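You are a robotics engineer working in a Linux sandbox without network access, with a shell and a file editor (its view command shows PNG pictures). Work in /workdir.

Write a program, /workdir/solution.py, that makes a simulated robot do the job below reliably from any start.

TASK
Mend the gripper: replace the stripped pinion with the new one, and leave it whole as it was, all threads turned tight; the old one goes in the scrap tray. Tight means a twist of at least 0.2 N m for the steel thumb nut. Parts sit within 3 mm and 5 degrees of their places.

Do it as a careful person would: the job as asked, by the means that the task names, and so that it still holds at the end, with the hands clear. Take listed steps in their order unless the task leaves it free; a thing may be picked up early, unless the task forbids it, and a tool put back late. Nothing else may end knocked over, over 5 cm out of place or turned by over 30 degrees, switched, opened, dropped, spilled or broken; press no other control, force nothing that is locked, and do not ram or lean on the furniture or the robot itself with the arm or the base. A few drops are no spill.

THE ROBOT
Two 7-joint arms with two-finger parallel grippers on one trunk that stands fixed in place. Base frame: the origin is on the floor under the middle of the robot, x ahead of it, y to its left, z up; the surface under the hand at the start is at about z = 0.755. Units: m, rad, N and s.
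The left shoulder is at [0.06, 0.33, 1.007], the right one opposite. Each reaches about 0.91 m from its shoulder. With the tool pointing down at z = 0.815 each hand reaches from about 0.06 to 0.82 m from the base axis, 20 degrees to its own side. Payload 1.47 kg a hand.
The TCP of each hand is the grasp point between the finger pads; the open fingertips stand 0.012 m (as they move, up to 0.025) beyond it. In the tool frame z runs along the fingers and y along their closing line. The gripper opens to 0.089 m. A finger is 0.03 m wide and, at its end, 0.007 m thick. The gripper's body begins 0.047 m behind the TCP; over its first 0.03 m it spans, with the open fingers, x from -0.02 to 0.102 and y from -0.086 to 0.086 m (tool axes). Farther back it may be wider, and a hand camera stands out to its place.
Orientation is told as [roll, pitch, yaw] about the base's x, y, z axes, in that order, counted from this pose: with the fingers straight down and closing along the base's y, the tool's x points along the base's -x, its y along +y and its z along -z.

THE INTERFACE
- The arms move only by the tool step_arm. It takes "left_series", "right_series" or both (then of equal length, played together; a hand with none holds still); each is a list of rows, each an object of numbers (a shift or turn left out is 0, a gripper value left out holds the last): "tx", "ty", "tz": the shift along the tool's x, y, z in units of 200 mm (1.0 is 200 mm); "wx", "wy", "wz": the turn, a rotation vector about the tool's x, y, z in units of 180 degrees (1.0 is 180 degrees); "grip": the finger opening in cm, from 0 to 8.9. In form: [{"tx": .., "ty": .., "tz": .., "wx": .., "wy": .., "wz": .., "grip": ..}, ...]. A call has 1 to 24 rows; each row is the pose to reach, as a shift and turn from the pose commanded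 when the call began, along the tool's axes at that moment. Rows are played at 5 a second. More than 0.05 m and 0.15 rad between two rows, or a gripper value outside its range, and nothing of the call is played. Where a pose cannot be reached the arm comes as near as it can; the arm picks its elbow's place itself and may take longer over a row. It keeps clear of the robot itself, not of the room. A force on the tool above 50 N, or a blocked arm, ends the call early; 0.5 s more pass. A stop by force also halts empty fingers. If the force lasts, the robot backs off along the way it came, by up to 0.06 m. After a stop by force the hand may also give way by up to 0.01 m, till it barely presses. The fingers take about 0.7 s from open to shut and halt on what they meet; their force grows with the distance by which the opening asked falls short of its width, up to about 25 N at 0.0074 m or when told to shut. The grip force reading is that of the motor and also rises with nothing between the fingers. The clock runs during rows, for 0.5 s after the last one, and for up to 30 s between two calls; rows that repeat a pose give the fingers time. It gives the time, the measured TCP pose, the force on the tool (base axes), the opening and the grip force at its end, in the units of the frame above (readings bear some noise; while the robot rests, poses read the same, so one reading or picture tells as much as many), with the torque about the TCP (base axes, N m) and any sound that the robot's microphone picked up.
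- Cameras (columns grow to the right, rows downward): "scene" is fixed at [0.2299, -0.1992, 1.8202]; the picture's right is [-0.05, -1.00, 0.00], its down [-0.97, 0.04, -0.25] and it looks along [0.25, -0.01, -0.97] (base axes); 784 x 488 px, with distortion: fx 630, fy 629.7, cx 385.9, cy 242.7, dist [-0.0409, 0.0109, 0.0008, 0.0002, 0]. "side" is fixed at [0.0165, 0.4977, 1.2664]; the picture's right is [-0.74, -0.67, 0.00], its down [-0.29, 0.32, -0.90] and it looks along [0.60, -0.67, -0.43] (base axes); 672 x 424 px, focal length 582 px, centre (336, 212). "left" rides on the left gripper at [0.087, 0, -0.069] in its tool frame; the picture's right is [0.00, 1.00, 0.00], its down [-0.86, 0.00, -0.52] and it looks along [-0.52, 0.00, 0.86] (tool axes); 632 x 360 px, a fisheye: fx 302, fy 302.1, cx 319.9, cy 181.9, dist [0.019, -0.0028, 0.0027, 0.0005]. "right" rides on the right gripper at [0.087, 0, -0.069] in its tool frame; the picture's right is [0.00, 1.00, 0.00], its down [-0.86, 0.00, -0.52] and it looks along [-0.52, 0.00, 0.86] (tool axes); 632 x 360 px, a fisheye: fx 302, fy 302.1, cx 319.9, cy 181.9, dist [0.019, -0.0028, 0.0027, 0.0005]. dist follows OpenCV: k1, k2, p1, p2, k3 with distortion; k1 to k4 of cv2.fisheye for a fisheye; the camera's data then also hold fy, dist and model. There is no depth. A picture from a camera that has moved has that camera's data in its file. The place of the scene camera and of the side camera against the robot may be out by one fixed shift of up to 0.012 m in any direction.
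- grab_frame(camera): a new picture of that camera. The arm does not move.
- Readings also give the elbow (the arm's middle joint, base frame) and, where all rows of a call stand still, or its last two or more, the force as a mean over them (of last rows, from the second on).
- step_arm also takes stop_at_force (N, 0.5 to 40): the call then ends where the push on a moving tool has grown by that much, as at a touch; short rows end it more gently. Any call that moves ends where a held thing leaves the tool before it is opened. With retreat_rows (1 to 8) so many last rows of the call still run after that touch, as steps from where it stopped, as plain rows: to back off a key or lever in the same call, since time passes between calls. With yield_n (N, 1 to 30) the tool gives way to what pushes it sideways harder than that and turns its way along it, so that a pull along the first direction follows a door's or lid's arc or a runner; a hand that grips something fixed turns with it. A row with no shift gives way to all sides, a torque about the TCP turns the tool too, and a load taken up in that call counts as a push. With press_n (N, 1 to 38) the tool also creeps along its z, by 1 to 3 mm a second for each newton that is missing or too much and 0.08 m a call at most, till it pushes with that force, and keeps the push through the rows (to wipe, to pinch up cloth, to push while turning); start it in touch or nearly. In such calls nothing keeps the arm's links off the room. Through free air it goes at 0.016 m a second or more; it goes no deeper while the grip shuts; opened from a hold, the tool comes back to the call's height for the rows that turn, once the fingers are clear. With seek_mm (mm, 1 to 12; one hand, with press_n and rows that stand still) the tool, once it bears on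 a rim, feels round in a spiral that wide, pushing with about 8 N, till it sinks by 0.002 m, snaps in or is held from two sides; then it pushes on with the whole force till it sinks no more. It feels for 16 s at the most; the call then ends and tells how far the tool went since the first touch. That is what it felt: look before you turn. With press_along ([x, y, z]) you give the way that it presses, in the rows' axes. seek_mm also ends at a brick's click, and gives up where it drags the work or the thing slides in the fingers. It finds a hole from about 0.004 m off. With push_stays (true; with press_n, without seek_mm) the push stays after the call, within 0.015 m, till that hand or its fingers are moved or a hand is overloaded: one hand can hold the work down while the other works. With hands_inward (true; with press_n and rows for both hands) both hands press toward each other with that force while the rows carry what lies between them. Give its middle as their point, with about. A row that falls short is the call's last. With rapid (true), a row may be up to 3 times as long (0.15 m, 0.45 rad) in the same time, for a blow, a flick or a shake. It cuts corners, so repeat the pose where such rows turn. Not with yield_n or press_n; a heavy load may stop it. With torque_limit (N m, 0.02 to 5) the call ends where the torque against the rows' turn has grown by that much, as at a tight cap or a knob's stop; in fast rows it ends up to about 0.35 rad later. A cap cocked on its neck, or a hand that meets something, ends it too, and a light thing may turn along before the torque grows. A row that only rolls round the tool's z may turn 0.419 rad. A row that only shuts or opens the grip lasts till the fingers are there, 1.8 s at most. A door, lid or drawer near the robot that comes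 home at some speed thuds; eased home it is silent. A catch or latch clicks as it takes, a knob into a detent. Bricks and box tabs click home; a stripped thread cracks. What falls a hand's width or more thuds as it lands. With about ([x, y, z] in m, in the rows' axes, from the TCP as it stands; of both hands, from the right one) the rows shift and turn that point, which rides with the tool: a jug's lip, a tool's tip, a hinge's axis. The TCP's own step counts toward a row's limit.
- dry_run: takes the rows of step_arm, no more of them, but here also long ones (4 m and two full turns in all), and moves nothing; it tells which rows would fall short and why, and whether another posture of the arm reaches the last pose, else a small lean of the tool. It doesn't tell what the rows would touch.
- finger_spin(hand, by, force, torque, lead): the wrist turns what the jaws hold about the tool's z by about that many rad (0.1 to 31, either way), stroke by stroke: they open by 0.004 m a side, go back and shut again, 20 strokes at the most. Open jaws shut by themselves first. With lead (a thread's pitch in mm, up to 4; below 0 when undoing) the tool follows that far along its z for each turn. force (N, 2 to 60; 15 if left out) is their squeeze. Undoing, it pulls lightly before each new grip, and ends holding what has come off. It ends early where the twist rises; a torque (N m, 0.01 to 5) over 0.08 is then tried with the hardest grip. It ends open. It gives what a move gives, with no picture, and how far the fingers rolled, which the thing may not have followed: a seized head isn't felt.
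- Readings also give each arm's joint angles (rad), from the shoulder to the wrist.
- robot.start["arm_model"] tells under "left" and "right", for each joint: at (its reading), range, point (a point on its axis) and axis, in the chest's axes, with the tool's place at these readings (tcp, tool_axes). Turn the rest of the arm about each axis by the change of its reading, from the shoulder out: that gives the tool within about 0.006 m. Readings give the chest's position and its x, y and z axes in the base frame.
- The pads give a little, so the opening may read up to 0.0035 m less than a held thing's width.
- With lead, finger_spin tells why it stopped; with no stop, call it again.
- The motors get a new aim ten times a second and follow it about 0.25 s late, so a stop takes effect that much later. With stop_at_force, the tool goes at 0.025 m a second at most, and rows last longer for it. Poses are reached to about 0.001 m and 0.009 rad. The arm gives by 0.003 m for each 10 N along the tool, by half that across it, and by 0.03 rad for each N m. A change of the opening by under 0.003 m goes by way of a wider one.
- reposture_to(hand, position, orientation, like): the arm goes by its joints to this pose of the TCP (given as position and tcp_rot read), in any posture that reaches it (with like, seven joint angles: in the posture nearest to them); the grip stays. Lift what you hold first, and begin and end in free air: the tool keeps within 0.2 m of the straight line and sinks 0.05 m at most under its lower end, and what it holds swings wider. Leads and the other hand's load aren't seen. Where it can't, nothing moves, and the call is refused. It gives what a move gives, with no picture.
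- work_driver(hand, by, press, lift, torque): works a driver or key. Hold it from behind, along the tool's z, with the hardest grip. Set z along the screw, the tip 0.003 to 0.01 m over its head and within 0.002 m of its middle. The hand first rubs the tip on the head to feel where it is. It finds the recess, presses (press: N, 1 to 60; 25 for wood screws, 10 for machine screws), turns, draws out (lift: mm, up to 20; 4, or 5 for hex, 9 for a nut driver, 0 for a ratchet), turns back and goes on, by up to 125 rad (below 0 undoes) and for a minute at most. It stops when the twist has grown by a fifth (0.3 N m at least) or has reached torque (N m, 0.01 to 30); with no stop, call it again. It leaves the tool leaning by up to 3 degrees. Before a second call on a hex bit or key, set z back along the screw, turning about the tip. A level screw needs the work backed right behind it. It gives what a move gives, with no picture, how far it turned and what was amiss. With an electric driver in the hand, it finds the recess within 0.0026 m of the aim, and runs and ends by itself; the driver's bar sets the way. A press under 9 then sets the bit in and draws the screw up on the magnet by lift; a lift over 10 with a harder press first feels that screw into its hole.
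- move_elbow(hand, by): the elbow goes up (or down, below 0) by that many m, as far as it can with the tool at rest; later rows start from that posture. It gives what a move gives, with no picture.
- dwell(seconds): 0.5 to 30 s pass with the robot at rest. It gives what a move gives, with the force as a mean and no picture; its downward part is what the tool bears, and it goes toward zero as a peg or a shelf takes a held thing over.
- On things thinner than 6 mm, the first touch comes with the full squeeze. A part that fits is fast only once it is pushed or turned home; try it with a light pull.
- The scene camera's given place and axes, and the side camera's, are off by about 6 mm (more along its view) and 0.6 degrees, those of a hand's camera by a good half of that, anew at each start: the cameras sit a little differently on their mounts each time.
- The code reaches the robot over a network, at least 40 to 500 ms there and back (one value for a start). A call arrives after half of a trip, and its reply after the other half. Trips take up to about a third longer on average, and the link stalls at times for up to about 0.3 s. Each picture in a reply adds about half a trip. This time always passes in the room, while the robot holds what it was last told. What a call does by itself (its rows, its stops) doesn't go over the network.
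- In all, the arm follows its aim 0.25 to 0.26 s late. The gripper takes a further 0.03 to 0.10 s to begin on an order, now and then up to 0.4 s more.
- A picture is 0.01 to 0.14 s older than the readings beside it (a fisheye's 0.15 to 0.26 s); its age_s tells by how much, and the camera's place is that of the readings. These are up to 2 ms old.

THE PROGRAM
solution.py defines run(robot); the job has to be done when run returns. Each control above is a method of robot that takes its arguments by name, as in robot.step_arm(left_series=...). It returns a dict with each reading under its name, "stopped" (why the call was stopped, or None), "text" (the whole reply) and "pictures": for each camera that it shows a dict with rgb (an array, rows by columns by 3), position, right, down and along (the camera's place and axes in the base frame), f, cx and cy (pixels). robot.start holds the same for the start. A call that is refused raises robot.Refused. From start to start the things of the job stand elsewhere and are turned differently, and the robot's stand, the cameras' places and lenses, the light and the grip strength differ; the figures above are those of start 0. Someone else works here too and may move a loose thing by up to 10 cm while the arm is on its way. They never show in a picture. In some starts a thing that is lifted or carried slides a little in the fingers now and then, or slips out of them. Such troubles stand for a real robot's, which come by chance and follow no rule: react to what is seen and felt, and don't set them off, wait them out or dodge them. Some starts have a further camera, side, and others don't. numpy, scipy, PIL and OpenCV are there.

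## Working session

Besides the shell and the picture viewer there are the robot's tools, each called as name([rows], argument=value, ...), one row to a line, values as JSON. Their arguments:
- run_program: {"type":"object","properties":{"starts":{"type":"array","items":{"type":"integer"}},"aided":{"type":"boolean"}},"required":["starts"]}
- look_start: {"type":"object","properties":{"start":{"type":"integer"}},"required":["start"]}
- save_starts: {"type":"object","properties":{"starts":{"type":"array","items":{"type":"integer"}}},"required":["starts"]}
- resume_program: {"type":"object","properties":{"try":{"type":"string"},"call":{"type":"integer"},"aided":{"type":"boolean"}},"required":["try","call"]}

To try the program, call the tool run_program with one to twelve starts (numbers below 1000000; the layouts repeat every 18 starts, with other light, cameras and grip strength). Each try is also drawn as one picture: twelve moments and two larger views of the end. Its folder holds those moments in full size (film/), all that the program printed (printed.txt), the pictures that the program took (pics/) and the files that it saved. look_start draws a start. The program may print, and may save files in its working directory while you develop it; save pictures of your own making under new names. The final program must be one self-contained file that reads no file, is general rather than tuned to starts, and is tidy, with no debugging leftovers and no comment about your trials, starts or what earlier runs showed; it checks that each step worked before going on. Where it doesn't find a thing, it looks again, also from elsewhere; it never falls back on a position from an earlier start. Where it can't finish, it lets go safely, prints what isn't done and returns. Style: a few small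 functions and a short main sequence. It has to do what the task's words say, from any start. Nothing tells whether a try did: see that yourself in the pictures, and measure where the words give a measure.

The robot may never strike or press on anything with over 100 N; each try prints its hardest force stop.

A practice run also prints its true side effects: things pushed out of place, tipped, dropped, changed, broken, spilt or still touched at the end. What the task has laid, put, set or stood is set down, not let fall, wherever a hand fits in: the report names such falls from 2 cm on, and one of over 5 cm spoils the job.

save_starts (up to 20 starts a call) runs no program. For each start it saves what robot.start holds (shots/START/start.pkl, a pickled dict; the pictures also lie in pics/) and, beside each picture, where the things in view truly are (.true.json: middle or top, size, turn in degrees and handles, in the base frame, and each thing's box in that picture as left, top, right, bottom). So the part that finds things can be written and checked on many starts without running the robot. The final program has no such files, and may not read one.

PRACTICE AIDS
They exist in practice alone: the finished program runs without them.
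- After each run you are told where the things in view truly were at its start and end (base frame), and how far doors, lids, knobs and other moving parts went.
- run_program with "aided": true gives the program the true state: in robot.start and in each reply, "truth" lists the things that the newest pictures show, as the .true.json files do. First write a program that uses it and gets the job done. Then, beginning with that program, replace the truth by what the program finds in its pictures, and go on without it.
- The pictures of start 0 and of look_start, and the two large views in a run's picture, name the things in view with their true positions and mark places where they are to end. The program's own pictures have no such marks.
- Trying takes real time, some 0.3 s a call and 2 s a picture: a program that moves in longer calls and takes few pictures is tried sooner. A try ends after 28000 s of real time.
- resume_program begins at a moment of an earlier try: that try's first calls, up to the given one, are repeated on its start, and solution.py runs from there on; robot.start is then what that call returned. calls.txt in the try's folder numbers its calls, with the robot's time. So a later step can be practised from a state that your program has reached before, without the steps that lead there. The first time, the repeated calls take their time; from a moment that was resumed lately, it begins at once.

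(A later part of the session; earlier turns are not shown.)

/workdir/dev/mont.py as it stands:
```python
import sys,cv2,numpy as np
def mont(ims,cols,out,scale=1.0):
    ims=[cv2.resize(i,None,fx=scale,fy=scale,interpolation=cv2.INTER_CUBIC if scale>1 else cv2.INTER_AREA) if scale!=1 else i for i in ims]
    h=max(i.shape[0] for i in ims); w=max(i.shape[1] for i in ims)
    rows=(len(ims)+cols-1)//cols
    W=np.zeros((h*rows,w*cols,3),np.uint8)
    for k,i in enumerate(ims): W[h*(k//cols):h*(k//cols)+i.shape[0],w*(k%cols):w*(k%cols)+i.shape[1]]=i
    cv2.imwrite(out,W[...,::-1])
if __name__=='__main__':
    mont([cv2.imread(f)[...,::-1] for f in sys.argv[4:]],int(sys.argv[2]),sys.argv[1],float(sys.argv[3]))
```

```bash
cd /workdir; sed -n 480,1000p dev/prog.py
```

```text
                return spot
        raise Trouble(f"there is no free spot for the {part.name}")


def rise(bench):
    if bench.hand.aim[2] < bench.origin[2] + TRAVEL - 0.002:
        bench.hand.move(bench.over(bench.hand.aim, TRAVEL))


def travel(bench, place, heading, grip=None, height=TRAVEL):
    """Go up, then across to above a place, or as near to it as the arm and the wrist allow."""
    hand = bench.hand
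    goal = hand.within_reach(bench.over(place, height))
    rise(bench)
    hand.move(goal, min(heading, hand.azimuth(goal) + WRIST_RANGE), grip)


def use(bench, hand):
    """Park the hand that is over the table, and bring another one there."""
    if hand is not bench.hand:
        if bench.hand:
            travel(bench, bench.at(-0.14, 0), LEFT, height=OVERVIEW)
            bench.hand.park()
        bench.hand = hand
        hand.swing(hand.within_reach(bench.at(-0.14, 0, OVERVIEW)), LEFT)


# Getting to know the work place

BRIDGE_MIDDLE = (0.085, *BRIDGE.size[1:])  # what shows of it between the nuts
# Where to look from: how far behind the shaft, how far to its left, the height and the heading in degrees.
OVERVIEWS = [(-0.12, -0.2, OVERVIEW, 90), (-0.14, 0, OVERVIEW, 100), (-0.04, 0.26, OVERVIEW, 90),
             (-0.06, 0.12, 0.25, 180), (0, 0, 0.245, 20)]
CLOSE_VIEWS = [(-0.02, 0, TRAVEL, 20), (0, -0.01, TRAVEL, 75), (0, 0, TRAVEL, 180)]


def views_from(bench, lookouts):
    for behind, left, height, heading in lookouts:
        travel(bench, bench.at(behind, left), np.radians(heading), height=height)
        yield bench.hand.view()


def first_views(bench):
    """The pictures of the start, then new ones with the arms out of the way."""
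    pictures = bench.robot.start["pictures"]
    yield from (View(pictures[camera]) for camera in ("scene", "left", "right") if camera in pictures)
    for hand in bench.hands:
        hand.park()
    bench.hand = None
    yield from (View(bench.robot.grab_frame(camera=camera)["pictures"][camera]) for camera in pictures)


def find_gripper(bench):
    """Bring the nearer hand to the blue bridge, and make sure of it by the two nuts."""
    middle = bench.origin + BRIDGE.seat * UP
    for view in first_views(bench):
        seen = find_patch(view, blue, BRIDGE_MIDDLE, middle, 0.45)
        if seen.score < 0.6:
            continue
        bench.origin, bench.yaw = bench.over(seen.place, 0), LEFT
        bench.hands.sort(key=lambda hand: apart(hand.shoulder, seen.place))
        if not bench.hand:
            bench.hands[1].park()
        use(bench, bench.hands[0])
        view, = views_from(bench, OVERVIEWS[1:2])
        seen = find_patch(view, blue, BRIDGE_MIDDLE, seen.place, 0.06)
        bench.origin, bench.yaw = bench.over(seen.place, 0), seen.yaw
        left, right = (find_edges(view, NUT.edges, bench.at(0, side, NUT.seat), 0.02) for side in (STUD, -STUD))
        if min(left.score, right.score) > 0.5 and abs(apart(left.place, right.place) - 2 * STUD) < 0.008:
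            bench.origin = bench.over((left.place + right.place) / 2, 0)
            bench.yaw = np.arctan2(*(left.place - right.place)[1::-1])
            return
    raise Trouble("the gripper is not to be seen")


def measure_table(bench):
    """Feel the height of the bridge with shut fingers."""
    hand, touching = bench.hand, BRIDGE.seat + BRIDGE.size[2] + 0.0244
    travel(bench, bench.at(0, 0.02), bench.yaw, grip=0)
    hand.grip(0)
    if not hand.feel(bench.origin[2] + touching - 0.02, force=2, stride=0.002):
        raise Trouble("the bridge is not where it was seen")
    bench.origin[2] = hand.position[2] - touching
    rise(bench)


def calibrate(bench, pictures):
    """Fit the camera's mount and the gripper's pose to the nuts in pictures taken from all sides."""
    def adopt(values):
        bench.hand.mount, bench.origin[:2], bench.yaw = values[:6], values[6:8], values[8]

    def residuals(values):
        adopt(values)
        errors = [View(picture, values[:6]).project(bench.at(0, side, NUT.seat) + top) - spot for picture, side, spot in marks]
        return np.r_[2 * np.ravel(errors), values[:3] / 0.003, values[3:6] / 0.006]

    top = NUT.size[2] * UP
    for reach in (0.016, 0.008, 0.004):
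        marks = []
        for picture in pictures:
            view = View(picture, bench.hand.mount)
            for side in (STUD, -STUD):
                seen = find_edges(view, NUT.edges, bench.at(0, side, NUT.seat), reach)
                if seen.score > NUT.clear:
                    marks.append((picture, side, view.project(seen.place + top)))
        start = np.r_[bench.hand.mount, bench.origin[:2], bench.yaw]
        adopt(optimize.least_squares(residuals, start, loss="soft_l1", x_scale=0.003).x)
    if len(marks) < 6:
        raise Trouble("the nuts are not seen well enough to measure the gripper")


def find_tray(bench, views, near, reach, least):
    seen = best(find_patch(view, orange, TRAY, near, reach, 0.004) for view in views)
    if seen.score > least:
        bench.tray = seen
    return seen.score > least


def map_table(bench, views):
    """Map the bare table; any wide thing on it that is not known counts as tall."""
    bench.bare = np.any([bare_table(view, bench.origin) for view in views], axis=0)
    spots = grid(bench.origin, MAP_CELLS, MAP_STEP)
    known = bench.in_tray(spots) | (bench.room(spots) < 0.01)
    behind_the_front = np.maximum.accumulate(bench.bare, axis=0)
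    tall = grow(~grow(bench.bare | known | ~behind_the_front, 0.045), 0.045)
    bench.headroom = (ndimage.distance_transform_edt(~tall) - ndimage.distance_transform_edt(tall)) * MAP_STEP


def survey(bench):
    """Find the gripper, the tray, the free table and the new pinion."""
    find_gripper(bench)
    pictures = [view.picture for view in views_from(bench, OVERVIEWS + CLOSE_VIEWS)]
    calibrate(bench, pictures)
    measure_table(bench)
    calibrate(bench, pictures)
    views = [View(picture, bench.hand.mount) for picture in pictures]
    if not find_tray(bench, views, bench.origin, 0.4, 0.6) and \
            not find_tray(bench, views_from(bench, OVERVIEWS), bench.origin, 0.4, 0.4):
        raise Trouble("the scrap tray is not to be seen")
    map_table(bench, views)
    for name, kind, side in (("left nut", NUT, STUD), ("right nut", NUT, -STUD), ("bridge", BRIDGE, 0),
                             ("sleeve", SLEEVE, 0), ("stripped pinion", PINION, 0), ("new pinion", PINION, 0)):
        bench.parts.append(Part(name, kind, bench.at(0, side, kind.seat), bench.at(0, side, kind.seat), bench.yaw))
    bench.parts[-1].where = "table"
    if not search(bench, bench.parts[-1], views) and not search(bench, bench.parts[-1], views_from(bench, OVERVIEWS)):
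        raise Trouble("the new pinion is not to be seen")


# Finding a part

def likely_yaws(part):
    if part.kind is PINION:
        return np.radians(np.arange(0, 90, 7.5))
    return part.yaw + np.radians(np.arange(-6, 7, 2)) if part.kind is BRIDGE else [0.0]


def look(bench, part, view, near, reach):
    """Look for a loose part, where nothing else is known to be."""
    kind, yaws = part.kind, likely_yaws(part)
    if kind is BRIDGE:
        patch = find_patch(view, blue, kind.size, near, reach)
        if patch.score < 0.4:
            return patch._replace(score=0)
        near, reach, yaws = patch.place, 0.012, yaws + wrap(patch.yaw - part.yaw, np.pi)

    def allowed(places):
        return (bench.ground(places, 0.35 * kind.size[1], but=part) < 0.0085) & (bench.from_tall(places) > -0.01)

    return find_edges(view, kind.edges, near, reach, yaws, allowed)


def accept(bench, part, seen):
    """Take a sighting of a loose part for true if it is clear."""
    if seen.score > part.kind.clear:
        part.place, part.yaw = bench.over(seen.place, TRAY_FLOOR * bench.in_tray(seen.place)), seen.yaw
    return seen.score > part.kind.clear


def search(bench, part, views):
    return accept(bench, part, best(look(bench, part, view, bench.origin, 0.4) for view in views))


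def find_loose(bench, part):
    """Bring the hand over a loose part, which may have moved since it was last seen."""
    for _ in range(4):
        expected = part.place
        travel(bench, expected, bench.best_heading(part), part.kind.grip + GAP)
        if not accept(bench, part, look(bench, part, bench.hand.view(), expected, 0.14)) and \
                not search(bench, part, views_from(bench, OVERVIEWS)):
            break
        if apart(part.place, expected) < 0.01:
            return
    raise Trouble(f"the {part.name} is not to be seen")


def find_seated(bench, part):
    """Look for a part on its shaft or stud; tells whether it is there."""
    kind = part.kind
    travel(bench, part.home, bench.yaw, kind.grip + GAP)
    view, part.yaw = bench.hand.view(), bench.yaw
    if kind is BRIDGE and find_patch(view, blue, kind.size, part.home, 0.02).score < 0.4:
        return False
    seen = find_height(view, kind.edges, part.home, np.arange(0, kind.entry - kind.seat + 0.002, 0.003), likely_yaws(part))
    if seen.score > kind.clear:
        height = seen.place[2] - part.home[2]
        part.where, part.place, part.yaw = "seat", part.home + height * (height > 0.004) * UP, seen.yaw
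    return seen.score > kind.clear


# Handling a part

def holds(hand, part):
    """Whether the part is in the fingers; where they feel little, they shut to make sure."""
    if hand.read("gripper_force") < 1.5 and hand.read("gripper_width") < part.kind.grip + 0.002:
        hand.grip(0)
    return abs(hand.read("gripper_width") - part.kind.grip) < 0.0022


def check_held(hand, part):
    if not holds(hand, part):
        raise Trouble(f"the {part.name} is not in the fingers")


def reach_for(bench, part, heading):
    """Put the open fingers round a part."""
    hand, goal = bench.hand, part.place + part.kind.hold * UP
    hand.settle(goal + (part.kind.size[2] + 0.003) * UP, heading)
    if hand.feel(goal[2], force=5):
        raise Trouble(f"the fingers met something at the {part.name}")
    hand.settle(goal)


def close_on(hand, part):
    """Grip a part firmly to set it straight, then only as hard as it takes to carry it."""
    hand.grip(0)
    hand.grip(max(hand.read("gripper_width") - 0.0015, 0))
    check_held(hand, part)
    part.offset, part.turn = hand.axes.T @ (part.place - hand.position), part.yaw - hand.heading


def lift(bench, part):
    """Draw a seated part up to the tip of its shaft or stud."""
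    if part.where == "seat" and bench.hand.feel(bench.origin[2] + part.kind.entry + part.kind.hold - 0.002, force=9):
        raise Trouble(f"the {part.name} did not come up with the hand")
    check_held(bench.hand, part)
    part.where = "hand"


def carry(bench, part, place, heading, down_to=None):
    """Raise the held part, turn it and take it straight to above a place, low over the things on the way."""
    hand = bench.hand
    points = np.vstack([hand_points(part.kind.grip), block(part.offset, -part.turn, (*part.kind.size[:2], 0))])
    start, turned, end = np.r_[hand.aim, hand.heading], np.r_[hand.aim, heading], np.r_[place, heading]
    way = np.linspace(turned, end, 4 + 3 * int(apart(turned, end) / 0.033))
    way[:, 2] = ndimage.maximum_filter1d(bench.lowest(points, way), 7)
    way[:, 2] = np.minimum(np.maximum.accumulate(way[:, 2]), np.maximum.accumulate(way[::-1, 2])[::-1])
    start[2] = way[0, 2] = max(way[0, 2], bench.lowest(points, np.linspace(start, turned, 12)).max())
    hand.move(np.r_[place[:2], down_to or way[-1, 2]], heading, via=[start, *way[::3]])
    check_held(hand, part)


def hand_over(bench, part):
    """Let the other hand bring a part within reach of both."""
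    spot = bench.free_spot(part, bench.hands)
    if not bench.hands[1].reaches(part.place):
        raise Trouble(f"the {part.name} is out of reach")
    use(bench, bench.hands[1])
    heading = bench.best_heading(part)
    travel(bench, part.place, heading, part.kind.grip + GAP)
    reach_for(bench, part, heading)
    close_on(bench.hand, part)
    lift(bench, part)
    set_down(bench, part, spot)
    use(bench, bench.hands[0])


def approach_loose(bench, part):
    """Find a loose part and look at it closely; gives the heading to take it with."""
    find_loose(bench, part)
    if not bench.hand.reaches(part.place):
        hand_over(bench, part)
        find_loose(bench, part)
    heading = bench.best_heading(part)
    travel(bench, part.place, heading)
    bench.hand.move(part.place + (part.kind.hold + 0.045) * UP)
    if not accept(bench, part, look(bench, part, bench.hand.view(), part.place, 0.01)):
        raise Trouble(f"the {part.name} is no longer there")
    return heading


def take(bench, part):
    """Take a part from its seat, or else from wherever it lies, and see how it sits in the fingers."""
    use(bench, bench.hands[0])
    hand = bench.hand
    if part.where != "table" and not find_seated(bench, part) and part.where == "lost":
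        part.where, part.place = "table", bench.over(part.place, 0)
    reach_for(bench, part, bench.yaw if part.where == "seat" else approach_loose(bench, part))
    if part.where == "seat" and part.kind is NUT:
        unscrew(bench, part)
    close_on(hand, part)
    seen = find_edges(hand.view(), part.kind.edges[:2], part.place, 0.005, [part.yaw])
    if seen.score > 0.5:
        part.offset = hand.axes.T @ (seen.place - hand.position)
    leaning = part.where == "table" and bench.room(block(part.place, part.yaw, part.kind.size), but=part).min() < 0.002
    lift(bench, part)
    if leaning:
        raise Trouble(f"the {part.name} lay against something and has to be set down flat")


def set_down(bench, part, spot):
    hand, level = bench.hand, spot[2] + part.kind.hold
    carry(bench, part, spot, LEFT, down_to=level + 0.015)
    touched = hand.feel(level - 0.008, force=3, stride=0.003)
    check_held(hand, part)
    bench.bare &= apart(grid(bench.origin, MAP_CELLS, MAP_STEP), spot) > 0.01
    if not touched or hand.position[2] > level + 0.008:
        raise Trouble(f"the {part.name} did not come to stand")
    hand.grip(part.kind.grip + GAP)
    part.where, part.place, part.yaw = "table", spot, LEFT
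    rise(bench)


def lay_aside(bench, part):
    set_down(bench, part, bench.free_spot(part, [bench.hand]))


def scrap(bench, part):
    hand = bench.hand
    for _ in range(3):
        expected = bench.tray.place
        carry(bench, part, hand.within_reach(bench.over(expected, TRAVEL)), LEFT)
        if not find_tray(bench, [hand.view()], expected, 0.14, 0.15) and \
                not find_tray(bench, views_from(bench, OVERVIEWS), bench.origin, 0.4, 0.4):
            raise Trouble("the scrap tray is not to be seen")
        if apart(bench.tray.place, expected) < 0.01:
            break
    spot = hand.within_reach(bench.tray.place)
    if apart(spot, bench.tray.place) > 0.035:
        raise Trouble("the scrap tray is out of reach")
    set_down(bench, part, spot + TRAY_FLOOR * UP)
    view = hand.view()
    if not (find_tray(bench, [view], spot, 0.14, 0.15) and accept(bench, part, look(bench, part, view, part.place, 0.02))
            and bench.in_tray(part.place)):
        raise Trouble(f"the {part.name} is not seen in the tray")


def turn_nut(bench, nut, angle, **options):
    """Turn a nut stroke by stroke, undoing above 0, and end open; gives how far it went until the twist stopped it."""
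    hand, turned = bench.hand, 0.0
    low, high = np.radians(18), min(np.radians(198), hand.azimuth(nut.home) + WRIST_RANGE)
    start, end = (low, high) if angle > 0 else (high, low)
    while turned < abs(angle):
        before = hand.heading
        stopped = not hand.roll(end - before, 0, PITCH, **options)
        turned += abs(hand.heading - before)
        check_held(hand, nut)
        hand.roll(start - hand.heading, NUT.grip + 0.008)
        if stopped:
            return turned
    return np.inf


def unscrew(bench, nut):
    free = nut.home + THREAD * UP
    turn_nut(bench, nut, 2 * np.pi * (min(THREAD, max(free[2] - nut.place[2], 0) + PITCH) / PITCH + 0.3))
    nut.place = free
    bench.hand.settle(free + NUT.hold * UP, bench.yaw)


def screw_tight(bench, nut):
    """Run a nut down, then turn it slowly past the twist that counts as tight."""
    hand = bench.hand
    hand.grip(NUT.grip + 0.008)
    hand.settle(nut.home + (THREAD + NUT.hold) * UP)
    turns = turn_nut(bench, nut, -2 * np.pi * (THREAD / PITCH + 3), torque_limit=0.15) / (2 * np.pi)
    if not THREAD / PITCH - 1.5 < turns < np.inf:
        raise Trouble(f"the {nut.name} does not run down its thread")
    for _ in range(3):
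        hand.settle(nut.home + NUT.hold * UP)
        hand.grip(0)
        tight = not hand.roll(-0.9, 0, stride=0.04, torque_limit=0.24)
        check_held(hand, nut)
        if tight:
            hand.roll(-0.4, 0, stride=0.04)
            return
        hand.roll(0.9, NUT.grip + 0.008)
    print(f"The {nut.name} is down, but the fingers slip on it before it is surely tight.")


def press_home(hand, part, level):
    """Lower a part onto its shaft or stud, feeling for the hole and wiggling it where it sticks."""
    kind = part.kind
    hand.feel(level - 0.004, force=6)
    for _ in range(4):
        short = hand.position[2] - level
        if short < 0.002 or not holds(hand, part):
            break
        if short > kind.entry - kind.seat - (THREAD if kind is NUT else 0) - 0.006:
            hand.play([np.r_[hand.aim, hand.heading]] * 2, press_n=10, seek_mm=5)
        else:
            sway = np.radians(8 if kind is PINION else 2.5) * np.sin(np.linspace(0, 2 * np.pi, 21)[1:])
            hand.play([np.r_[hand.aim, hand.heading + turn] for turn in sway], press_n=8)
    check_held(hand, part)
    if hand.position[2] > level + 0.002:
        raise Trouble(f"the {part.name} does not go home")


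def fit(bench, part):
    hand, kind = bench.hand, part.kind
    heading = bench.yaw - wrap(part.turn, kind.symmetry) if kind.symmetry else bench.yaw
    if heading > hand.azimuth(part.home) + WRIST_RANGE - 0.15:
        heading -= kind.symmetry
    carry(bench, part, part.home, heading)
    seen = find_height(hand.view(), kind.edges[:2], hand.position + hand.axes @ part.offset,
                       (0, -0.003, -0.006), [hand.heading + part.turn])
    if seen.score < 0.6:
        raise Trouble(f"the {part.name} sits askew in the fingers")
    offset = hand.axes.T @ (seen.place - hand.position)
    hand.settle(bench.over(part.home, kind.entry + 0.004) - tool_axes(hand.heading) @ offset)
    hand.grip(0)
    press_home(hand, part, part.home[2] + offset[2] + (THREAD if kind is NUT else 0))
    part.where, part.place = "seat", part.home
    if kind is NUT:
        screw_tight(bench, part)
    hand.grip(kind.grip + GAP - 0.003)
    if not find_seated(bench, part) or part.place[2] > part.home[2]:
        raise Trouble(f"the {part.name} is not seen on its seat")


def let_go(bench, part):
    """Free the hand after a trouble: lay aside what it still carries, or note where that was lost."""
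    hand = bench.hand
    hand.adopt(bench.robot.dwell(seconds=1))
    if part.where == "hand" and holds(hand, part):
        return lay_aside(bench, part)
    if part.where != "table":
        part.where, part.place = "lost", bench.over(hand.position, 0)
    hand.grip(part.kind.grip + GAP)
    rise(bench)


def transfer(bench, part, put):
    """Take a part and put it somewhere, starting afresh after a trouble."""
    for attempt in range(7):
        try:
            if attempt:
                let_go(bench, part)
            take(bench, part)
            return put(bench, part)
        except (Trouble, bench.robot.Refused) as trouble:
            print(f"Starting afresh, as {trouble}.")
    let_go(bench, part)
    raise Trouble(f"the {part.name} could not be moved")


def run(robot):
    bench, steps = Bench(robot), None
    try:
        survey(bench)
        left, right, bridge, sleeve, old, new = bench.parts
        steps = [(part, lay_aside) for part in (left, right, bridge, sleeve)] + [(old, scrap)]
        steps += [(part, fit) for part in (new, sleeve, bridge, right, left)]
        while steps:
            transfer(bench, *steps[0])
            steps.pop(0)
        travel(bench, bench.at(-0.1, 0), LEFT, height=OVERVIEW)
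        print("All steps are done.")
    except (Trouble, robot.Refused) as trouble:
        undone = "everything" if steps is None else ", ".join(f"{put.__name__} the {part.name}" for part, put in steps)
        print(f"Stopped, as {trouble}. Not done: {undone or 'drawing the hand back'}.")
```

```bash
cd /workdir; cat dev/spy.py; cat dev/fp.py; cat dev/ev15.py; cat dev/drop2.py; cat dev/events.py; nproc; free -g
```

```text
# ---- dev only ----
import pickle, time, traceback
LOG, CALLS, AIMS, DEPTH = [], [], [], [0]
STATE = {'t': 0}
def note(*a):
    with open('notes.txt', 'a') as f: print(f"[{len(CALLS):4d} {STATE['t']:6.1f}]" + '  ' * DEPTH[0], *a, file=f)

class Spy:
    def __init__(s, robot):
        s.r = robot; s.start = robot.start; s.Refused = robot.Refused; s.last = robot.start
    def __getattr__(s, name):
        def call(**kw):
            try:
                r = getattr(s.r, name)(**kw)
            except s.Refused as e:
                note('REFUSED', name, str(e)[:200]); raise
            if name != 'grab_frame': s.last = r; STATE['t'] = r['t']
            side = 'left' if 'left_series' in kw or kw.get('hand') == 'left' or kw.get('camera') == 'left' else 'right'
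            if name == 'dwell' and STATE.get('bench') and STATE['bench'].hand: side = STATE['bench'].hand.side
            p = np.array(s.last[side + '_position']); line = []
            if r.get('stopped'): note('STOP', np.round(p, 4).tolist(), r['stopped'][:110])
            if 'heard:' in r.get('text', ''): note('HEARD', r['text'].split('heard:')[1].split('\n')[0])
            for o in r.get('truth', []):
                if 'centre' not in o or o['name'] in ('gripper leaflet', 'milk jug'): continue
                line.append((o['name'], *np.round(o['centre'], 4).tolist(), o.get('yaw'), o.get('tilt')))
            if line: STATE['truth'] = line
            if name == 'grab_frame':
                LOG.append(dict(r['pictures'][kw['camera']], tag=STATE.get('tag'), part=STATE.get('part'), p=p, rot=s.last[side + '_tcp_rot'], truth=r.get('truth'), side=kw['camera'], call=len(CALLS)))
                note('PIC', len(LOG) - 1)
            CALLS.append((name, side, {k: v for k, v in kw.items() if not k.endswith('series')}, s.last['t'], p, s.last[side + '_tcp_rot'], s.last[side + '_gripper_width'], s.last[side + '_contact_force'], r.get('stopped'), line, s.last[side + '_elbow']))
            AIMS.append(({k: v for k, v in kw.items() if k.endswith('series')}, r.get('text'), s.last[side + '_joint angles']))
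            return r
        return call

def brief(v):
    if isinstance(v, Sighting): return f'<{np.round(v.place, 4).tolist()} yaw {np.degrees(v.yaw):.1f} s {v.score:.2f}>'
    if isinstance(v, Part): return f'{v.name}({v.where} {np.round(v.place, 4).tolist()} {np.degrees(v.yaw):.0f})'
    if isinstance(v, np.ndarray) and v.size <= 6: return str(np.round(v, 4).tolist())
    if isinstance(v, (float, np.floating)): return f'{v:.4f}'
    if isinstance(v, (bool, np.bool_, int, str)) or v is None: return str(v)
    if isinstance(v, Hand): return v.side
    return getattr(v, '__name__', '')

TRUE = {'left nut': 'steel thumb nut', 'right nut': 'steel thumb nut', 'bridge': 'bearing bridge', 'sleeve': 'bronze sleeve', 'new pinion': 'pinion', 'stripped pinion': 'stripped pinion'}
def truth_of(part):
    c = [l for l in STATE.get('truth', []) if l[0] == TRUE[part.name]]
    if not c: return ''
    l = min(c, key=lambda l: np.linalg.norm(np.array(l[1:3]) - part.place[:2]))
    return f'TRUE off {np.round(1000 * (np.array(l[1:4]) - part.kind.size[2] / 2 * UP - part.place), 1).tolist()} yaw {l[4]} tilt {l[5]}'

def trace(owner, name, enter=True, only_top=False):
    f = owner[name] if isinstance(owner, dict) else getattr(owner, name)
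    def g(*a, **k):
        if only_top and STATE.get('quiet'): return f(*a, **k)
        for x in a:
            if isinstance(x, Bench): STATE['bench'] = x
            if isinstance(x, Part): STATE['part'] = x.name
        args = ' '.join(filter(None, map(brief, a)))
        if enter: note('>', name, args); DEPTH[0] += 1; old = STATE.get('tag'); STATE['tag'] = name
        if only_top: STATE['quiet'] = True
        t0 = time.process_time()
        try:
            r = f(*a, **k)
        except Trouble as e:
            note('TROUBLE', name, e); raise
        finally:
            if only_top: STATE['quiet'] = False
            if enter: DEPTH[0] -= 1; STATE['tag'] = old
        more = ''
        if name in ('accept', 'find_seated', 'set_down'): more = brief(a[1]) + ' ' + truth_of(a[1])
        if name == 'calibrate': more = f'mount {np.round(1000 * a[0].hand.mount, 1).tolist()} origin {brief(a[0].origin)} yaw {np.degrees(a[0].yaw):.2f}'
        if name in ('take', 'fit'): more = f'offset {brief(a[1].offset)} turn {np.degrees(a[1].turn):.1f}'
        if name in ('close_on', 'carry', 'lift'): h = STATE['bench'].hand; more = f"w {h.read('gripper_width')} F {h.read('gripper_force')} at {brief(h.position)}"
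        if name == 'settle': more = f'err {np.round(1000 * (a[0].position - a[1]), 1).tolist()}'
        if name == 'press_home': more = f'short {1000 * (a[0].position[2] - a[2]):.1f}'
        if r is not None or more: note('<' if enter else '=', name, brief(r), more, f'cpu {time.process_time() - t0:.1f}' if time.process_time() - t0 > 1 else '')
        return r
    g.__name__ = name
    if isinstance(owner, dict): owner[name] = g
    else: setattr(owner, name, g)

for n in 'survey find_gripper measure_table search find_loose find_seated reach_for lift carry hand_over approach_loose take set_down lay_aside scrap turn_nut unscrew screw_tight press_home fit let_go transfer use'.split():
    if n in globals(): trace(globals(), n)
for n in 'find_tray accept close_on'.split(): trace(globals(), n, False)
trace(globals(), 'calibrate', False, True)
for n in 'look find_height find_edges find_patch'.split(): trace(globals(), n, False, True)
for n in 'best_heading free_spot'.split(): trace(Bench, n, False)
trace(Hand, 'settle', False)

real_run = run
def run(robot):
    try:
        real_run(Spy(robot))
    except BaseException:
        note(traceback.format_exc()); raise
    finally:
        pickle.dump((LOG, CALLS), open('log.pkl', 'wb'))
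        b = STATE.get('bench')
        pickle.dump((AIMS, b and dict(origin=b.origin, yaw=b.yaw, bare=b.bare, headroom=b.headroom, tray=b.tray and tuple(b.tray), mounts={h.side: h.mount for h in b.hands})), open('more.pkl', 'wb'))
import sys; sys.path.insert(0,'/workdir/dev')
from prog import *
Drum=namedtuple("Drum","low high radius teeth")
DRUMS={NUT:[Drum(0.005,0.014,0.0129,0),Drum(0,0.005,0.007,0)],SLEEVE:[Drum(0,0.013,0.00835,0)],PINION:[Drum(0,0.010,0.018,0.0045),Drum(0.010,0.024,0.0092,0)]}
BORE={NUT:0.0033,SLEEVE:0.0044,PINION:0.0048}
OPT=dict(blur=0.0004,power=1.0,dark=1,step=0.001)
def outline(kind, axes, eye):
    """The edges of a round part around 0 that an eye sees, cast onto the level of its middle."""
    half, sight, curves = kind.size[2] / 2, axes.T @ eye / np.linalg.norm(eye), []
    for low, high, radius, teeth in [*DRUMS[kind], Drum(0, 2 * half, BORE[kind], 0)]:
        turns = np.linspace(0, 2 * np.pi, 97 if teeth else int(5000 * radius))
        rim = (radius - teeth * np.minimum(np.abs(wrap(turns, np.pi / 8)) / 0.14, 1)) * np.exp(1j * turns)
        rim = np.column_stack([rim.real, rim.imag, 0 * turns - half])
        facing = np.cross(np.diff(rim, axis=0), UP) @ sight > 0
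        curves += [rim + low * UP, rim + high * UP]
        curves += [point + np.outer(np.arange(low, high + 1e-6, 0.001), UP) for point in rim[:-1][facing != np.roll(facing, 1)]]
    ends = np.hstack([[curve[:-1], curve[1:]] for curve in curves])
    ray = ends.mean(0)[:, None] + half * UP + np.outer(np.geomspace(0.001, 0.03, 10), sight)
    level, spread = ray[..., 2], np.hypot(ray[..., 0], ray[..., 1])
    hidden = np.any([(spread < radius - teeth/2 - 0.0002) & (low < level) & (level < high) for low, high, radius, teeth in DRUMS[kind]], axis=(0, 2))
    ends = ends[:, ~hidden] @ axes.T
    first, last = (ends - (eye - ends) * ends[..., 2:] / (eye[2] - ends[..., 2:])) @ [1, 1j, 0]
    return Edge(0, (first + last) / 2, 1j * (last - first) / np.sqrt(0.00125 * np.abs(last - first) + 1e-12), False)

def axes_to_try(kind):
    for tilt in np.radians([0,20,40,65,90,120,150,180]):
        for heading in np.linspace(0, 2*np.pi, 1+int(29*np.sin(tilt)), endpoint=False):
            for spin in np.radians([0,7.5,15] if kind is PINION else [0]):
                yield Rotation.from_euler("ZYZ",[heading,tilt,spin]).as_matrix()

def depth(kind,axis):
    return max(r*np.hypot(*axis[:2])-(l-kind.size[2]/2)*axis[2] for lo,hi,r,_ in DRUMS[kind] for l in (lo,hi))

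def field_of(plan,step):
    along_x, along_y = np.gradient(ndimage.gaussian_filter(plan[..., 0], OPT['blur'] / step), 1000 * step)
    slope = along_x + 1j * along_y
    return slope / np.sqrt(ndimage.gaussian_filter(np.abs(slope) ** 2, 0.001 / step) + OPT.get('floor',0.03) ** 2)

def find_pose(views,kind,near,heights,reach=0.02):
    step=OPT['step']; cells=int((reach+0.026)/step); out=[]
    for h in heights:
        mid=near+h*UP
        fields=[field_of(v.plan(mid,cells,step),step) for v in views]
        places=grid(mid,cells,step); ok=apart(places,near)<=reach
        for axes in axes_to_try(kind):
            axis=axes[:,2]
            if h<depth(kind,axis)-0.003: continue
            edges=[outline(kind,axes,v.position-mid) for v in views]
            total=sum(agreement(f,e,0,step)*len(e.points) for f,e in zip(fields,edges))
            w=sum(np.sum(np.abs(e.normals)**2) for e in edges)
            i=np.unravel_index(np.where(ok,total,-9e9).argmax(),total.shape)
            out.append((total[i],w,places[i],axis,h-depth(kind,axis)))
    return out
import sys; sys.path.insert(0,'/workdir/dev')
import strays as T, numpy as np, pickle, cv2
from prog import *
from mont import mont
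S=T.load()
class R: pass
start=pickle.load(open('/workdir/shots/0/start.pkl','rb'))
def bench_of(s):
    r=R(); r.start=start; b=Bench(r); M=s['B']
    b.origin,b.yaw,b.bare,b.headroom,b.tray=M['origin'],M['yaw'],M['bare'],M['headroom'],Sighting(*M['tray'])
    for o in s['truth']:
        name=[k for k,v in T.TRUE.items() if v==o['name']]
        if name and np.linalg.norm(np.array(o['centre'])-s['centre'])>0.002:
            kind=T.KIND[name[0]]; p=np.array(o['centre'])-kind.size[2]/2*UP
            b.parts.append(Part(name[0],kind,p,p,np.radians(o['yaw']),'table'))
    return b
def sample(v,pts): return cv2.remap(v.colours,v.project(pts).astype(np.float32),None,cv2.INTER_CUBIC,borderValue=(-2,-2,-2))
def edginess(plan): return np.linalg.norm([ndimage.gaussian_gradient_magnitude(plan[..., k], 0.7) for k in range(3)], axis=0)
def changes(b,then,now):
    spots=grid(b.origin,2*MAP_CELLS,MAP_STEP/2)
    spots=spots+(b.ground(spots,0.004)+0.009)[...,None]*UP
    tot=cnt=0
    for a,c in zip(then,now):
        A,C=sample(a,spots),sample(c,spots)
        ok=~ndimage.maximum_filter(np.minimum(A.mean(-1),C.mean(-1))<-1.25,5)
        old=ndimage.maximum_filter(edginess(A),3)
        d=np.clip((edginess(C)-1.3*old-0.015)/0.04,0,1)
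        tot=tot+d*ok; cnt=cnt+ok
    g=lambda x: ndimage.gaussian_filter(x*1.0,0.008/(MAP_STEP/2))
    return spots,g(tot)/(g(cnt)+1)
if __name__=='__main__':
  ims=[]
  for k,s in enumerate(S):
    if len(s['over'])<5 or (s['tilt']<30 and s['centre'][2]>0.84 and k!=30): continue
    b=bench_of(s); then=[T.view(s,l) for l in s['survey'][1:6]]; now=[T.view(s,l) for l in s['over']]
    spots,m=changes(b,then,now)
    known=np.min([outside(spots-p.place,p.yaw,p.kind.size) for p in b.parts],0)<0.008
    m2=m*~known*(b.from_tall(spots)>-0.06)
    peaks=np.argwhere((m2==ndimage.maximum_filter(m2,15))&(m2>0.02)); peaks=sorted(peaks,key=lambda i:-m2[tuple(i)])
    d=[apart(spots[tuple(i)],s['centre']) for i in peaks]; rank=next((j for j,x in enumerate(d) if x<0.02),None)
    print(k,s['name'],s['tilt'],'z',s['centre'][2],'rank',rank,'d',rank is not None and round(1000*d[rank]),[round(float(m2[tuple(i)]),2) for i in peaks[:6]])
    im=np.dstack([np.clip(m2*500,0,255),np.clip(m2*500,0,255),known*120+(b.from_tall(spots)<0)*60]).astype(np.uint8); q=((s['centre']-b.origin)[:2]/0.002+220).astype(int); cv2.circle(im,(int(q[1]),int(q[0])),14,(255,0,0),1)
    im=np.ascontiguousarray(im[::-1,::-1][60:360]); cv2.putText(im,f"{k} {s['name']}",(4,16),0,0.6,(255,255,255),2); ims.append(im)
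  mont(ims,6,'/workdir/view/a.png',0.65)

# ---- dev only: how a fall onto the flat table depends on height and speed ----
RNG = np.random.default_rng(int(time.time() * 1000) % 2 ** 31)
def true_of(bench, part):
    c = [l for l in STATE['truth'] if l[0] == TRUE[part.name]]
    if part.kind is NUT:
        other = next(p for p in bench.parts if p.kind is NUT and p is not part)
        c = [l for l in c if np.linalg.norm(np.array(l[1:3]) - other.place[:2]) > 0.008 and l[3] > 0.7]
    return c[0] if c and c[0][3] > 0.7 else None

def fall(bench, part):
    hand = bench.hand
    speed, height = [(0, .125), (0, .125), (0.05, .125), (0.05, .125), (0.2, .125), (0.2, 0.04), (0, 0.06)][RNG.integers(7)]
    way = towards(RNG.uniform(0, 2 * np.pi)) * speed * 0.2
    middle = bench.at(0.13, 0.2, height + part.kind.hold)
    carry(bench, part, middle - 2.5 * way, LEFT)
    hand.move(middle - 2.5 * way)
    if not holds(hand, part): note('REAL SLIP'); speed = -1
    def step(rows, **o):
        rows[3]['grip'] = 100 * (hand.read('gripper_width') + 0.0018)
        return Hand.step(hand, rows, **o)
    hand.step = step
    hand.play([np.r_[hand.aim + way * k, LEFT] for k in range(1, 5)]); del hand.step
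    hand.adopt(bench.robot.dwell(seconds=2)); rise(bench); hand.view()
    l = true_of(bench, part)
    note('RESULT', part.name, 'v', speed, 'h', height, 'went', l and round(float(apart(np.array(l[1:4]), middle)), 3), 'tilt', l and l[5], 'z', l and l[3])
    if l is None:
        part.where = 'gone'; return False
    part.where, part.place, part.yaw = 'table', np.array(l[1:4]) - part.kind.size[2] / 2 * UP, np.radians(l[4])
    if l[5] > 3 and not (part.kind is SLEEVE and l[5] > 177):
        STATE['tag'], STATE['part'] = 'strayclose', part.name
        for heading in (20, 90, 170):
            travel(bench, part.place, np.radians(heading)); hand.view()
        return False
    if abs(part.place[2] - bench.origin[2]) > 0.002 or not hand.reaches(part.place): return False
    heading = bench.best_heading(part)
    travel(bench, part.place, heading, part.kind.grip + GAP); reach_for(bench, part, heading); close_on(hand, part); lift(bench, part)
    return True

def experiment(robot):
    bench = Bench(robot)
    survey(bench)
    left, right, bridge, sleeve, old, new = bench.parts
    for part, count in ((left, 6), (right, 6), (bridge, 0), (sleeve, 6), (old, 4), (new, 3)):
        try:
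            take(bench, part)
            if all(fall(bench, part) for _ in range(count)): lay_aside(bench, part)
        except (Trouble, robot.Refused) as e:
            note('SKIP', part.name, e)
            try: let_go(bench, part)
            except (Trouble, robot.Refused): pass
real_run = experiment
import pickle,sys,glob,numpy as np
from scipy.spatial.transform import Rotation as R
HOLD={'steel thumb nut':.021,'bearing bridge':.0223,'bronze sleeve':.0207,'pinion':.026,'stripped pinion':.026}
def events(d):
    LOG,C=pickle.load(open(d+'/log.pkl','rb'))
    print('==',d)
    last={}; held=None
    for k,(n,side,kw,t,p,rot,w,F,stop,line,elb) in enumerate(C):
        cur={}
        for l in line:
            if l[0] in HOLD or l[0]=='scrap tray':
                cur.setdefault(l[0],[]).append(l)
        for name,ls in cur.items():
            for l in ls:
                c=np.array(l[1:4]); prev=last.get(name,[])
                if not prev: continue
                q=min(prev,key=lambda x:np.linalg.norm(np.array(x[0][1:4])-c)); pc=np.array(q[0][1:4]); pp=q[1]
                near=np.linalg.norm(c-p+[0,0,HOLD.get(name,0)])<0.02; pnear=np.linalg.norm(pc-pp+[0,0,HOLD.get(name,0)])<0.02
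                if near and pnear and w>0.01:
                    a=R.from_euler('xyz',rot).inv().apply(c-p); b=R.from_euler('xyz',q[2]).inv().apply(pc-pp)
                    if abs(w-q[3])<0.001 and np.linalg.norm(p-pp)>0.004 and np.linalg.norm(c-pc)>0.003 and (np.linalg.norm(a-b)>0.0025 or abs((l[5] or 0)-(q[0][5] or 0))>2):
                        print(f'  {k} t{t} SLIDE {name} {np.round(1000*(a-b),1)} tilt {q[0][5]}->{l[5]} {kw}')
                elif np.linalg.norm(c-pc)>0.006 and len(prev)>=len(ls) and not near:
                    print(f'  {k} t{t} {"DROP" if pnear else "MOVED"} {name} {pc}->{c} yaw {q[0][4]}->{l[4]} tilt {l[5]} hand {np.round(pp,3)}->{np.round(p,3)} w {w} {(stop or "")[:50]}')
        for name,ls in cur.items():
            old=[x for x in last.get(name,[])]
            new=[(l,p,rot,w) for l in ls]
            if name=='steel thumb nut' and len(new)==1 and len(old)==2:
                new.append(max(old,key=lambda x:np.linalg.norm(np.array(x[0][1:4])-np.array(new[0][0][1:4]))))
            last[name]=new
for d in sorted(glob.glob(f'/workdir/runs/{sys.argv[1]}*')):
    try: events(d)
    except FileNotFoundError: pass
2
               total        used        free      shared  buff/cache   available
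Mem:               3           0           3           0           0           3
Swap:              0           0           0
```

```bash
cd /workdir; python3 dev/events.py 027 | cut -c1-230; python3 dev/events.py 025 | grep -v SLIDE | cut -c1-230; for d in runs/027_*; do echo $d; grep -v "^$" $d/printed.txt | cut -c1-150 | head -8; done
```

```text
== /workdir/runs/027_start65
  120 t281.0 SLIDE steel thumb nut [-0.4 -0.3  4.3] tilt 0->0 {'stop_at_force': 3}
== /workdir/runs/027_start66
  215 t465.1 DROP bronze sleeve [ 0.534 -0.291  0.762]->[ 0.573 -0.222  0.761] yaw -90.0->-88.0 tilt 0 hand [ 0.534 -0.291  0.782]->[ 0.557 -0.135  0.91 ] w 0.0145 stopped in row 10 (right hand): the held thing lef
== /workdir/runs/027_start67
  200 t434.5 MOVED bronze sleeve [ 0.6   -0.368  0.761]->[ 0.636 -0.316  0.761] yaw -90.0->-89.0 tilt 0 hand [ 0.6   -0.37   0.826]->[ 0.602 -0.369  0.798] w 0.0296 
  201 t435.6 MOVED bronze sleeve [ 0.636 -0.316  0.761]->[ 0.641 -0.309  0.761] yaw -89.0->-89.0 tilt 0 hand [ 0.602 -0.369  0.798]->[ 0.601 -0.37   0.798] w 0.0296 
== /workdir/runs/027_start68
  115 t293.6 DROP steel thumb nut [ 0.471 -0.122  0.879]->[ 0.644 -0.122  0.762] yaw 164.0->2.0 tilt 180 hand [ 0.47  -0.122  0.901]->[ 0.62  -0.12   0.837] w 0.0244 stopped in row 10 (right hand): the force on the t
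  204 t426.1 SLIDE bronze sleeve [1.2 0.3 2.6] tilt 0->0 {'stop_at_force': 3}
  252 t504.3 MOVED bronze sleeve [0.336 0.081 0.761]->[0.344 0.16  0.761] yaw -90.0->-91.0 tilt 0 hand [0.337 0.081 0.827]->[0.336 0.081 0.799] w 0.0296 
  253 t506.2 MOVED bronze sleeve [0.344 0.16  0.761]->[0.346 0.181 0.761] yaw -91.0->-91.0 tilt 0 hand [0.336 0.081 0.799]->[0.337 0.081 0.782] w 0.0296 
== /workdir/runs/027_start69
  173 t347.8 DROP bronze sleeve [0.52  0.08  0.867]->[0.505 0.088 0.833] yaw -90.0->-111.0 tilt 90 hand [0.52  0.08  0.887]->[0.558 0.179 0.908] w 0.0137 stopped in row 7 (left hand): the held thing left 
== /workdir/runs/027_start71
  67 t180.0 SLIDE steel thumb nut [ 0.9 -0.4  2.4] tilt 0->0 {'stop_at_force': 3}
== /workdir/runs/027_start73
  164 t355.6 SLIDE stripped pinion [ 0.2 -0.4  0.2] tilt 0->4 {'stop_at_force': 3}
== /workdir/runs/027_start74
  204 t419.2 MOVED stripped pinion [ 0.534 -0.363  0.767]->[ 0.509 -0.42   0.767] yaw -90.0->-90.0 tilt 0 hand [ 0.536 -0.36   0.933]->[ 0.536 -0.361  0.838] w 0.0333 
== /workdir/runs/027_start75
== /workdir/runs/027_start77
  129 t315.2 SLIDE steel thumb nut [-0.7  0.3  3.5] tilt 0->0 {'stop_at_force': 3}
  229 t481.9 SLIDE pinion [-0.3  0.3  0.3] tilt 0->3 {}
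  231 t485.6 SLIDE pinion [-0.3  0.   3.7] tilt 3->0 {'stop_at_force': 3}
  273 t545.9 SLIDE bronze sleeve [ 0.9  0.6 -3.3] tilt 0->0 {}
== /workdir/runs/027_start82
  231 t476.2 SLIDE stripped pinion [-0.4 -0.2  2. ] tilt 0->4 {'stop_at_force': 3}
  241 t499.4 MOVED pinion [ 0.445 -0.241  0.767]->[ 0.524 -0.26   0.767] yaw -167.0->-167.0 tilt 0 hand [ 0.444 -0.241  0.931]->[ 0.446 -0.239  0.818] w 0.0327 
== /workdir/runs/027_start88
  143 t310.0 SLIDE steel thumb nut [-0.2  0.1  2.5] tilt 0->0 {'stop_at_force': 3}
  253 t477.4 MOVED bearing bridge [0.668 0.121 0.759]->[0.721 0.154 0.76 ] yaw -90.0->-88.0 tilt 0 hand [0.666 0.125 0.934]->[0.667 0.124 0.826] w 0.0404 
  255 t479.4 MOVED bearing bridge [0.725 0.156 0.76 ]->[0.747 0.17  0.759] yaw -88.0->-88.0 tilt 0 hand [0.667 0.124 0.826]->[0.667 0.124 0.827] w 0.0404 
== /workdir/runs/025_start54
== /workdir/runs/025_start55
  136 t307.4 DROP bearing bridge [ 0.568 -0.07   0.909]->[ 0.498 -0.454  0.759] yaw -90.0->-93.0 tilt 0 hand [ 0.568 -0.072  0.932]->[ 0.501 -0.436  0.932] w 0.0242 
  247 t468.9 DROP bronze sleeve [ 0.404 -0.184  0.911]->[ 0.431 -0.225  0.763] yaw -90.0->-176.0 tilt 90 hand [ 0.404 -0.186  0.932]->[ 0.57  -0.07   0.933] w 0.0121 stopped in row 6 (right hand): the held thing left
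  247 t468.9 MOVED steel thumb nut [ 0.474 -0.238  0.762]->[ 0.472 -0.261  0.762] yaw 157.0->-172.0 tilt 0 hand [ 0.404 -0.186  0.932]->[ 0.57  -0.07   0.933] w 0.0121 stopped in row 6 (right hand): the held thing left
== /workdir/runs/025_start56
  157 t339.6 DROP bronze sleeve [ 0.619 -0.019  0.87 ]->[ 0.83  -0.14   0.766] yaw -90.0->164.0 tilt 90 hand [ 0.618 -0.019  0.891]->[ 0.619 -0.021  0.933] w 0.0126 stopped in row 3 (right hand): the held thing left
== /workdir/runs/025_start57
  171 t374.9 DROP bronze sleeve [0.519 0.08  0.873]->[0.354 0.037 0.761] yaw -90.0->147.0 tilt 180 hand [0.519 0.08  0.894]->[0.519 0.08  0.933] w 0.0125 stopped in row 3 (left hand): the held thing left 
== /workdir/runs/025_start58
== /workdir/runs/025_start59
== /workdir/runs/025_start60
  176 t363.6 MOVED pinion [ 0.419 -0.191  0.767]->[ 0.369 -0.197  0.767] yaw 96.0->96.0 tilt 0 hand [ 0.419 -0.191  0.933]->[ 0.418 -0.192  0.838] w 0.0329 
== /workdir/runs/025_start61
== /workdir/runs/025_start62
== /workdir/runs/025_start63
== /workdir/runs/025_start64
  229 t505.8 MOVED pinion [ 0.46  -0.081  0.767]->[ 0.513 -0.084  0.767] yaw -166.0->-171.0 tilt 0 hand [ 0.458 -0.082  0.932]->[ 0.456 -0.081  0.839] w 0.033 
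  230 t505.8 MOVED pinion [ 0.513 -0.084  0.767]->[ 0.547 -0.085  0.767] yaw -171.0->-172.0 tilt 0 hand [ 0.456 -0.081  0.839]->[ 0.456 -0.081  0.839] w 0.033 
  253 t544.1 DROP pinion [ 0.546 -0.087  0.908]->[ 0.52  -0.003  0.767] yaw -172.0->173.0 tilt 0 hand [ 0.546 -0.087  0.934]->[ 0.566 -0.054  0.932] w 0.0159 stopped in row 8 (left hand): the held thing left 
== /workdir/runs/025_start70
  82 t212.4 DROP steel thumb nut [0.52  0.083 0.911]->[0.267 0.535 0.764] yaw 23.0->-14.0 tilt 86 hand [0.52  0.084 0.932]->[0.588 0.144 0.931] w 0.0219 stopped in row 8 (left hand): the held thing left 
  83 t214.5 MOVED steel thumb nut [0.267 0.535 0.764]->[-0.34   0.763  0.013] yaw -14.0->-20.0 tilt 90 hand [0.588 0.144 0.931]->[0.587 0.142 0.93 ] w 0.0219 
  84 t215.8 MOVED steel thumb nut [-0.34   0.763  0.013]->[-0.599  0.858  0.013] yaw -20.0->-20.0 tilt 90 hand [0.587 0.142 0.93 ]->[0.587 0.142 0.93 ] w 0.0391 
  85 t217.2 MOVED steel thumb nut [-0.599  0.858  0.013]->[-0.788  0.926  0.013] yaw -20.0->160.0 tilt 90 hand [0.587 0.142 0.93 ]->[0.586 0.143 0.933] w 0.0391 
  86 t219.4 MOVED steel thumb nut [-0.788  0.926  0.013]->[-0.908  0.97   0.013] yaw 160.0->-20.0 tilt 90 hand [0.586 0.143 0.933]->[0.521 0.08  0.932] w 0.0391 
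runs/027_start65
All steps are done.
runs/027_start66
Starting afresh, as the right hand was stopped in row 10 (right hand): the held thing left the tool; the commanded pose is now the measured one.
All steps are done.
runs/027_start67
Starting afresh, as the sleeve is not in the fingers.
All steps are done.
runs/027_start68
Starting afresh, as the right hand was stopped in row 10 (right hand): the force on the tool passed its limit at 50 N (the readings are from after the
Starting afresh, as the right nut is no longer there.
Starting afresh, as the right nut is no longer there.
Starting afresh, as the bridge is not in the fingers.
Starting afresh, as the sleeve is not in the fingers.
Starting afresh, as the right nut is no longer there.
Starting afresh, as the right nut is not in the fingers.
Starting afresh, as the right nut is not to be seen.
runs/027_start69
Starting afresh, as the left hand was stopped in row 7 (left hand): the held thing left the tool; the commanded pose is now the measured one.
Starting afresh, as the sleeve is no longer there.
Starting afresh, as the sleeve is no longer there.
Starting afresh, as the sleeve is not to be seen.
Starting afresh, as the sleeve is not to be seen.
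Starting afresh, as the sleeve is no longer there.
Starting afresh, as the left hand fell short.
Stopped, as the sleeve could not be moved. Not done: lay_aside the sleeve, scrap the stripped pinion, fit the new pinion, fit the sleeve, fit the brid
runs/027_start71
Starting afresh, as the stripped pinion is no longer there.
Starting afresh, as the stripped pinion is no longer there.
Starting afresh, as the stripped pinion is no longer there.
Starting afresh, as the stripped pinion is no longer there.
Starting afresh, as the stripped pinion is no longer there.
Starting afresh, as the stripped pinion is no longer there.
Starting afresh, as the stripped pinion is no longer there.
Stopped, as the stripped pinion could not be moved. Not done: scrap the stripped pinion, fit the new pinion, fit the sleeve, fit the bridge, fit the r
runs/027_start73
All steps are done.
runs/027_start74
Starting afresh, as the scrap tray is out of reach.
Starting afresh, as the scrap tray is out of reach.
Starting afresh, as the stripped pinion is no longer there.
Starting afresh, as the scrap tray is out of reach.
Starting afresh, as the scrap tray is out of reach.
Starting afresh, as the scrap tray is out of reach.
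Starting afresh, as the scrap tray is out of reach.
Stopped, as the stripped pinion could not be moved. Not done: scrap the stripped pinion, fit the new pinion, fit the sleeve, fit the bridge, fit the r
runs/027_start75
All steps are done.
runs/027_start77
Starting afresh, as the left hand fell short.
Starting afresh, as the left hand fell short.
Starting afresh, as the new pinion is not in the fingers.
Starting afresh, as the new pinion lay against something and has to be set down flat.
All steps are done.
runs/027_start82
Starting afresh, as the left nut is not in the fingers.
Starting afresh, as the new pinion is not in the fingers.
All steps are done.
runs/027_start88
Starting afresh, as the bridge is no longer there.
Starting afresh, as the bridge is out of reach.
Starting afresh, as the bridge is out of reach.
Starting afresh, as the bridge is out of reach.
Starting afresh, as the bridge is out of reach.
Starting afresh, as the bridge is out of reach.
Starting afresh, as the bridge is out of reach.
Stopped, as the bridge could not be moved. Not done: fit the bridge, fit the right nut, fit the left nut.
```

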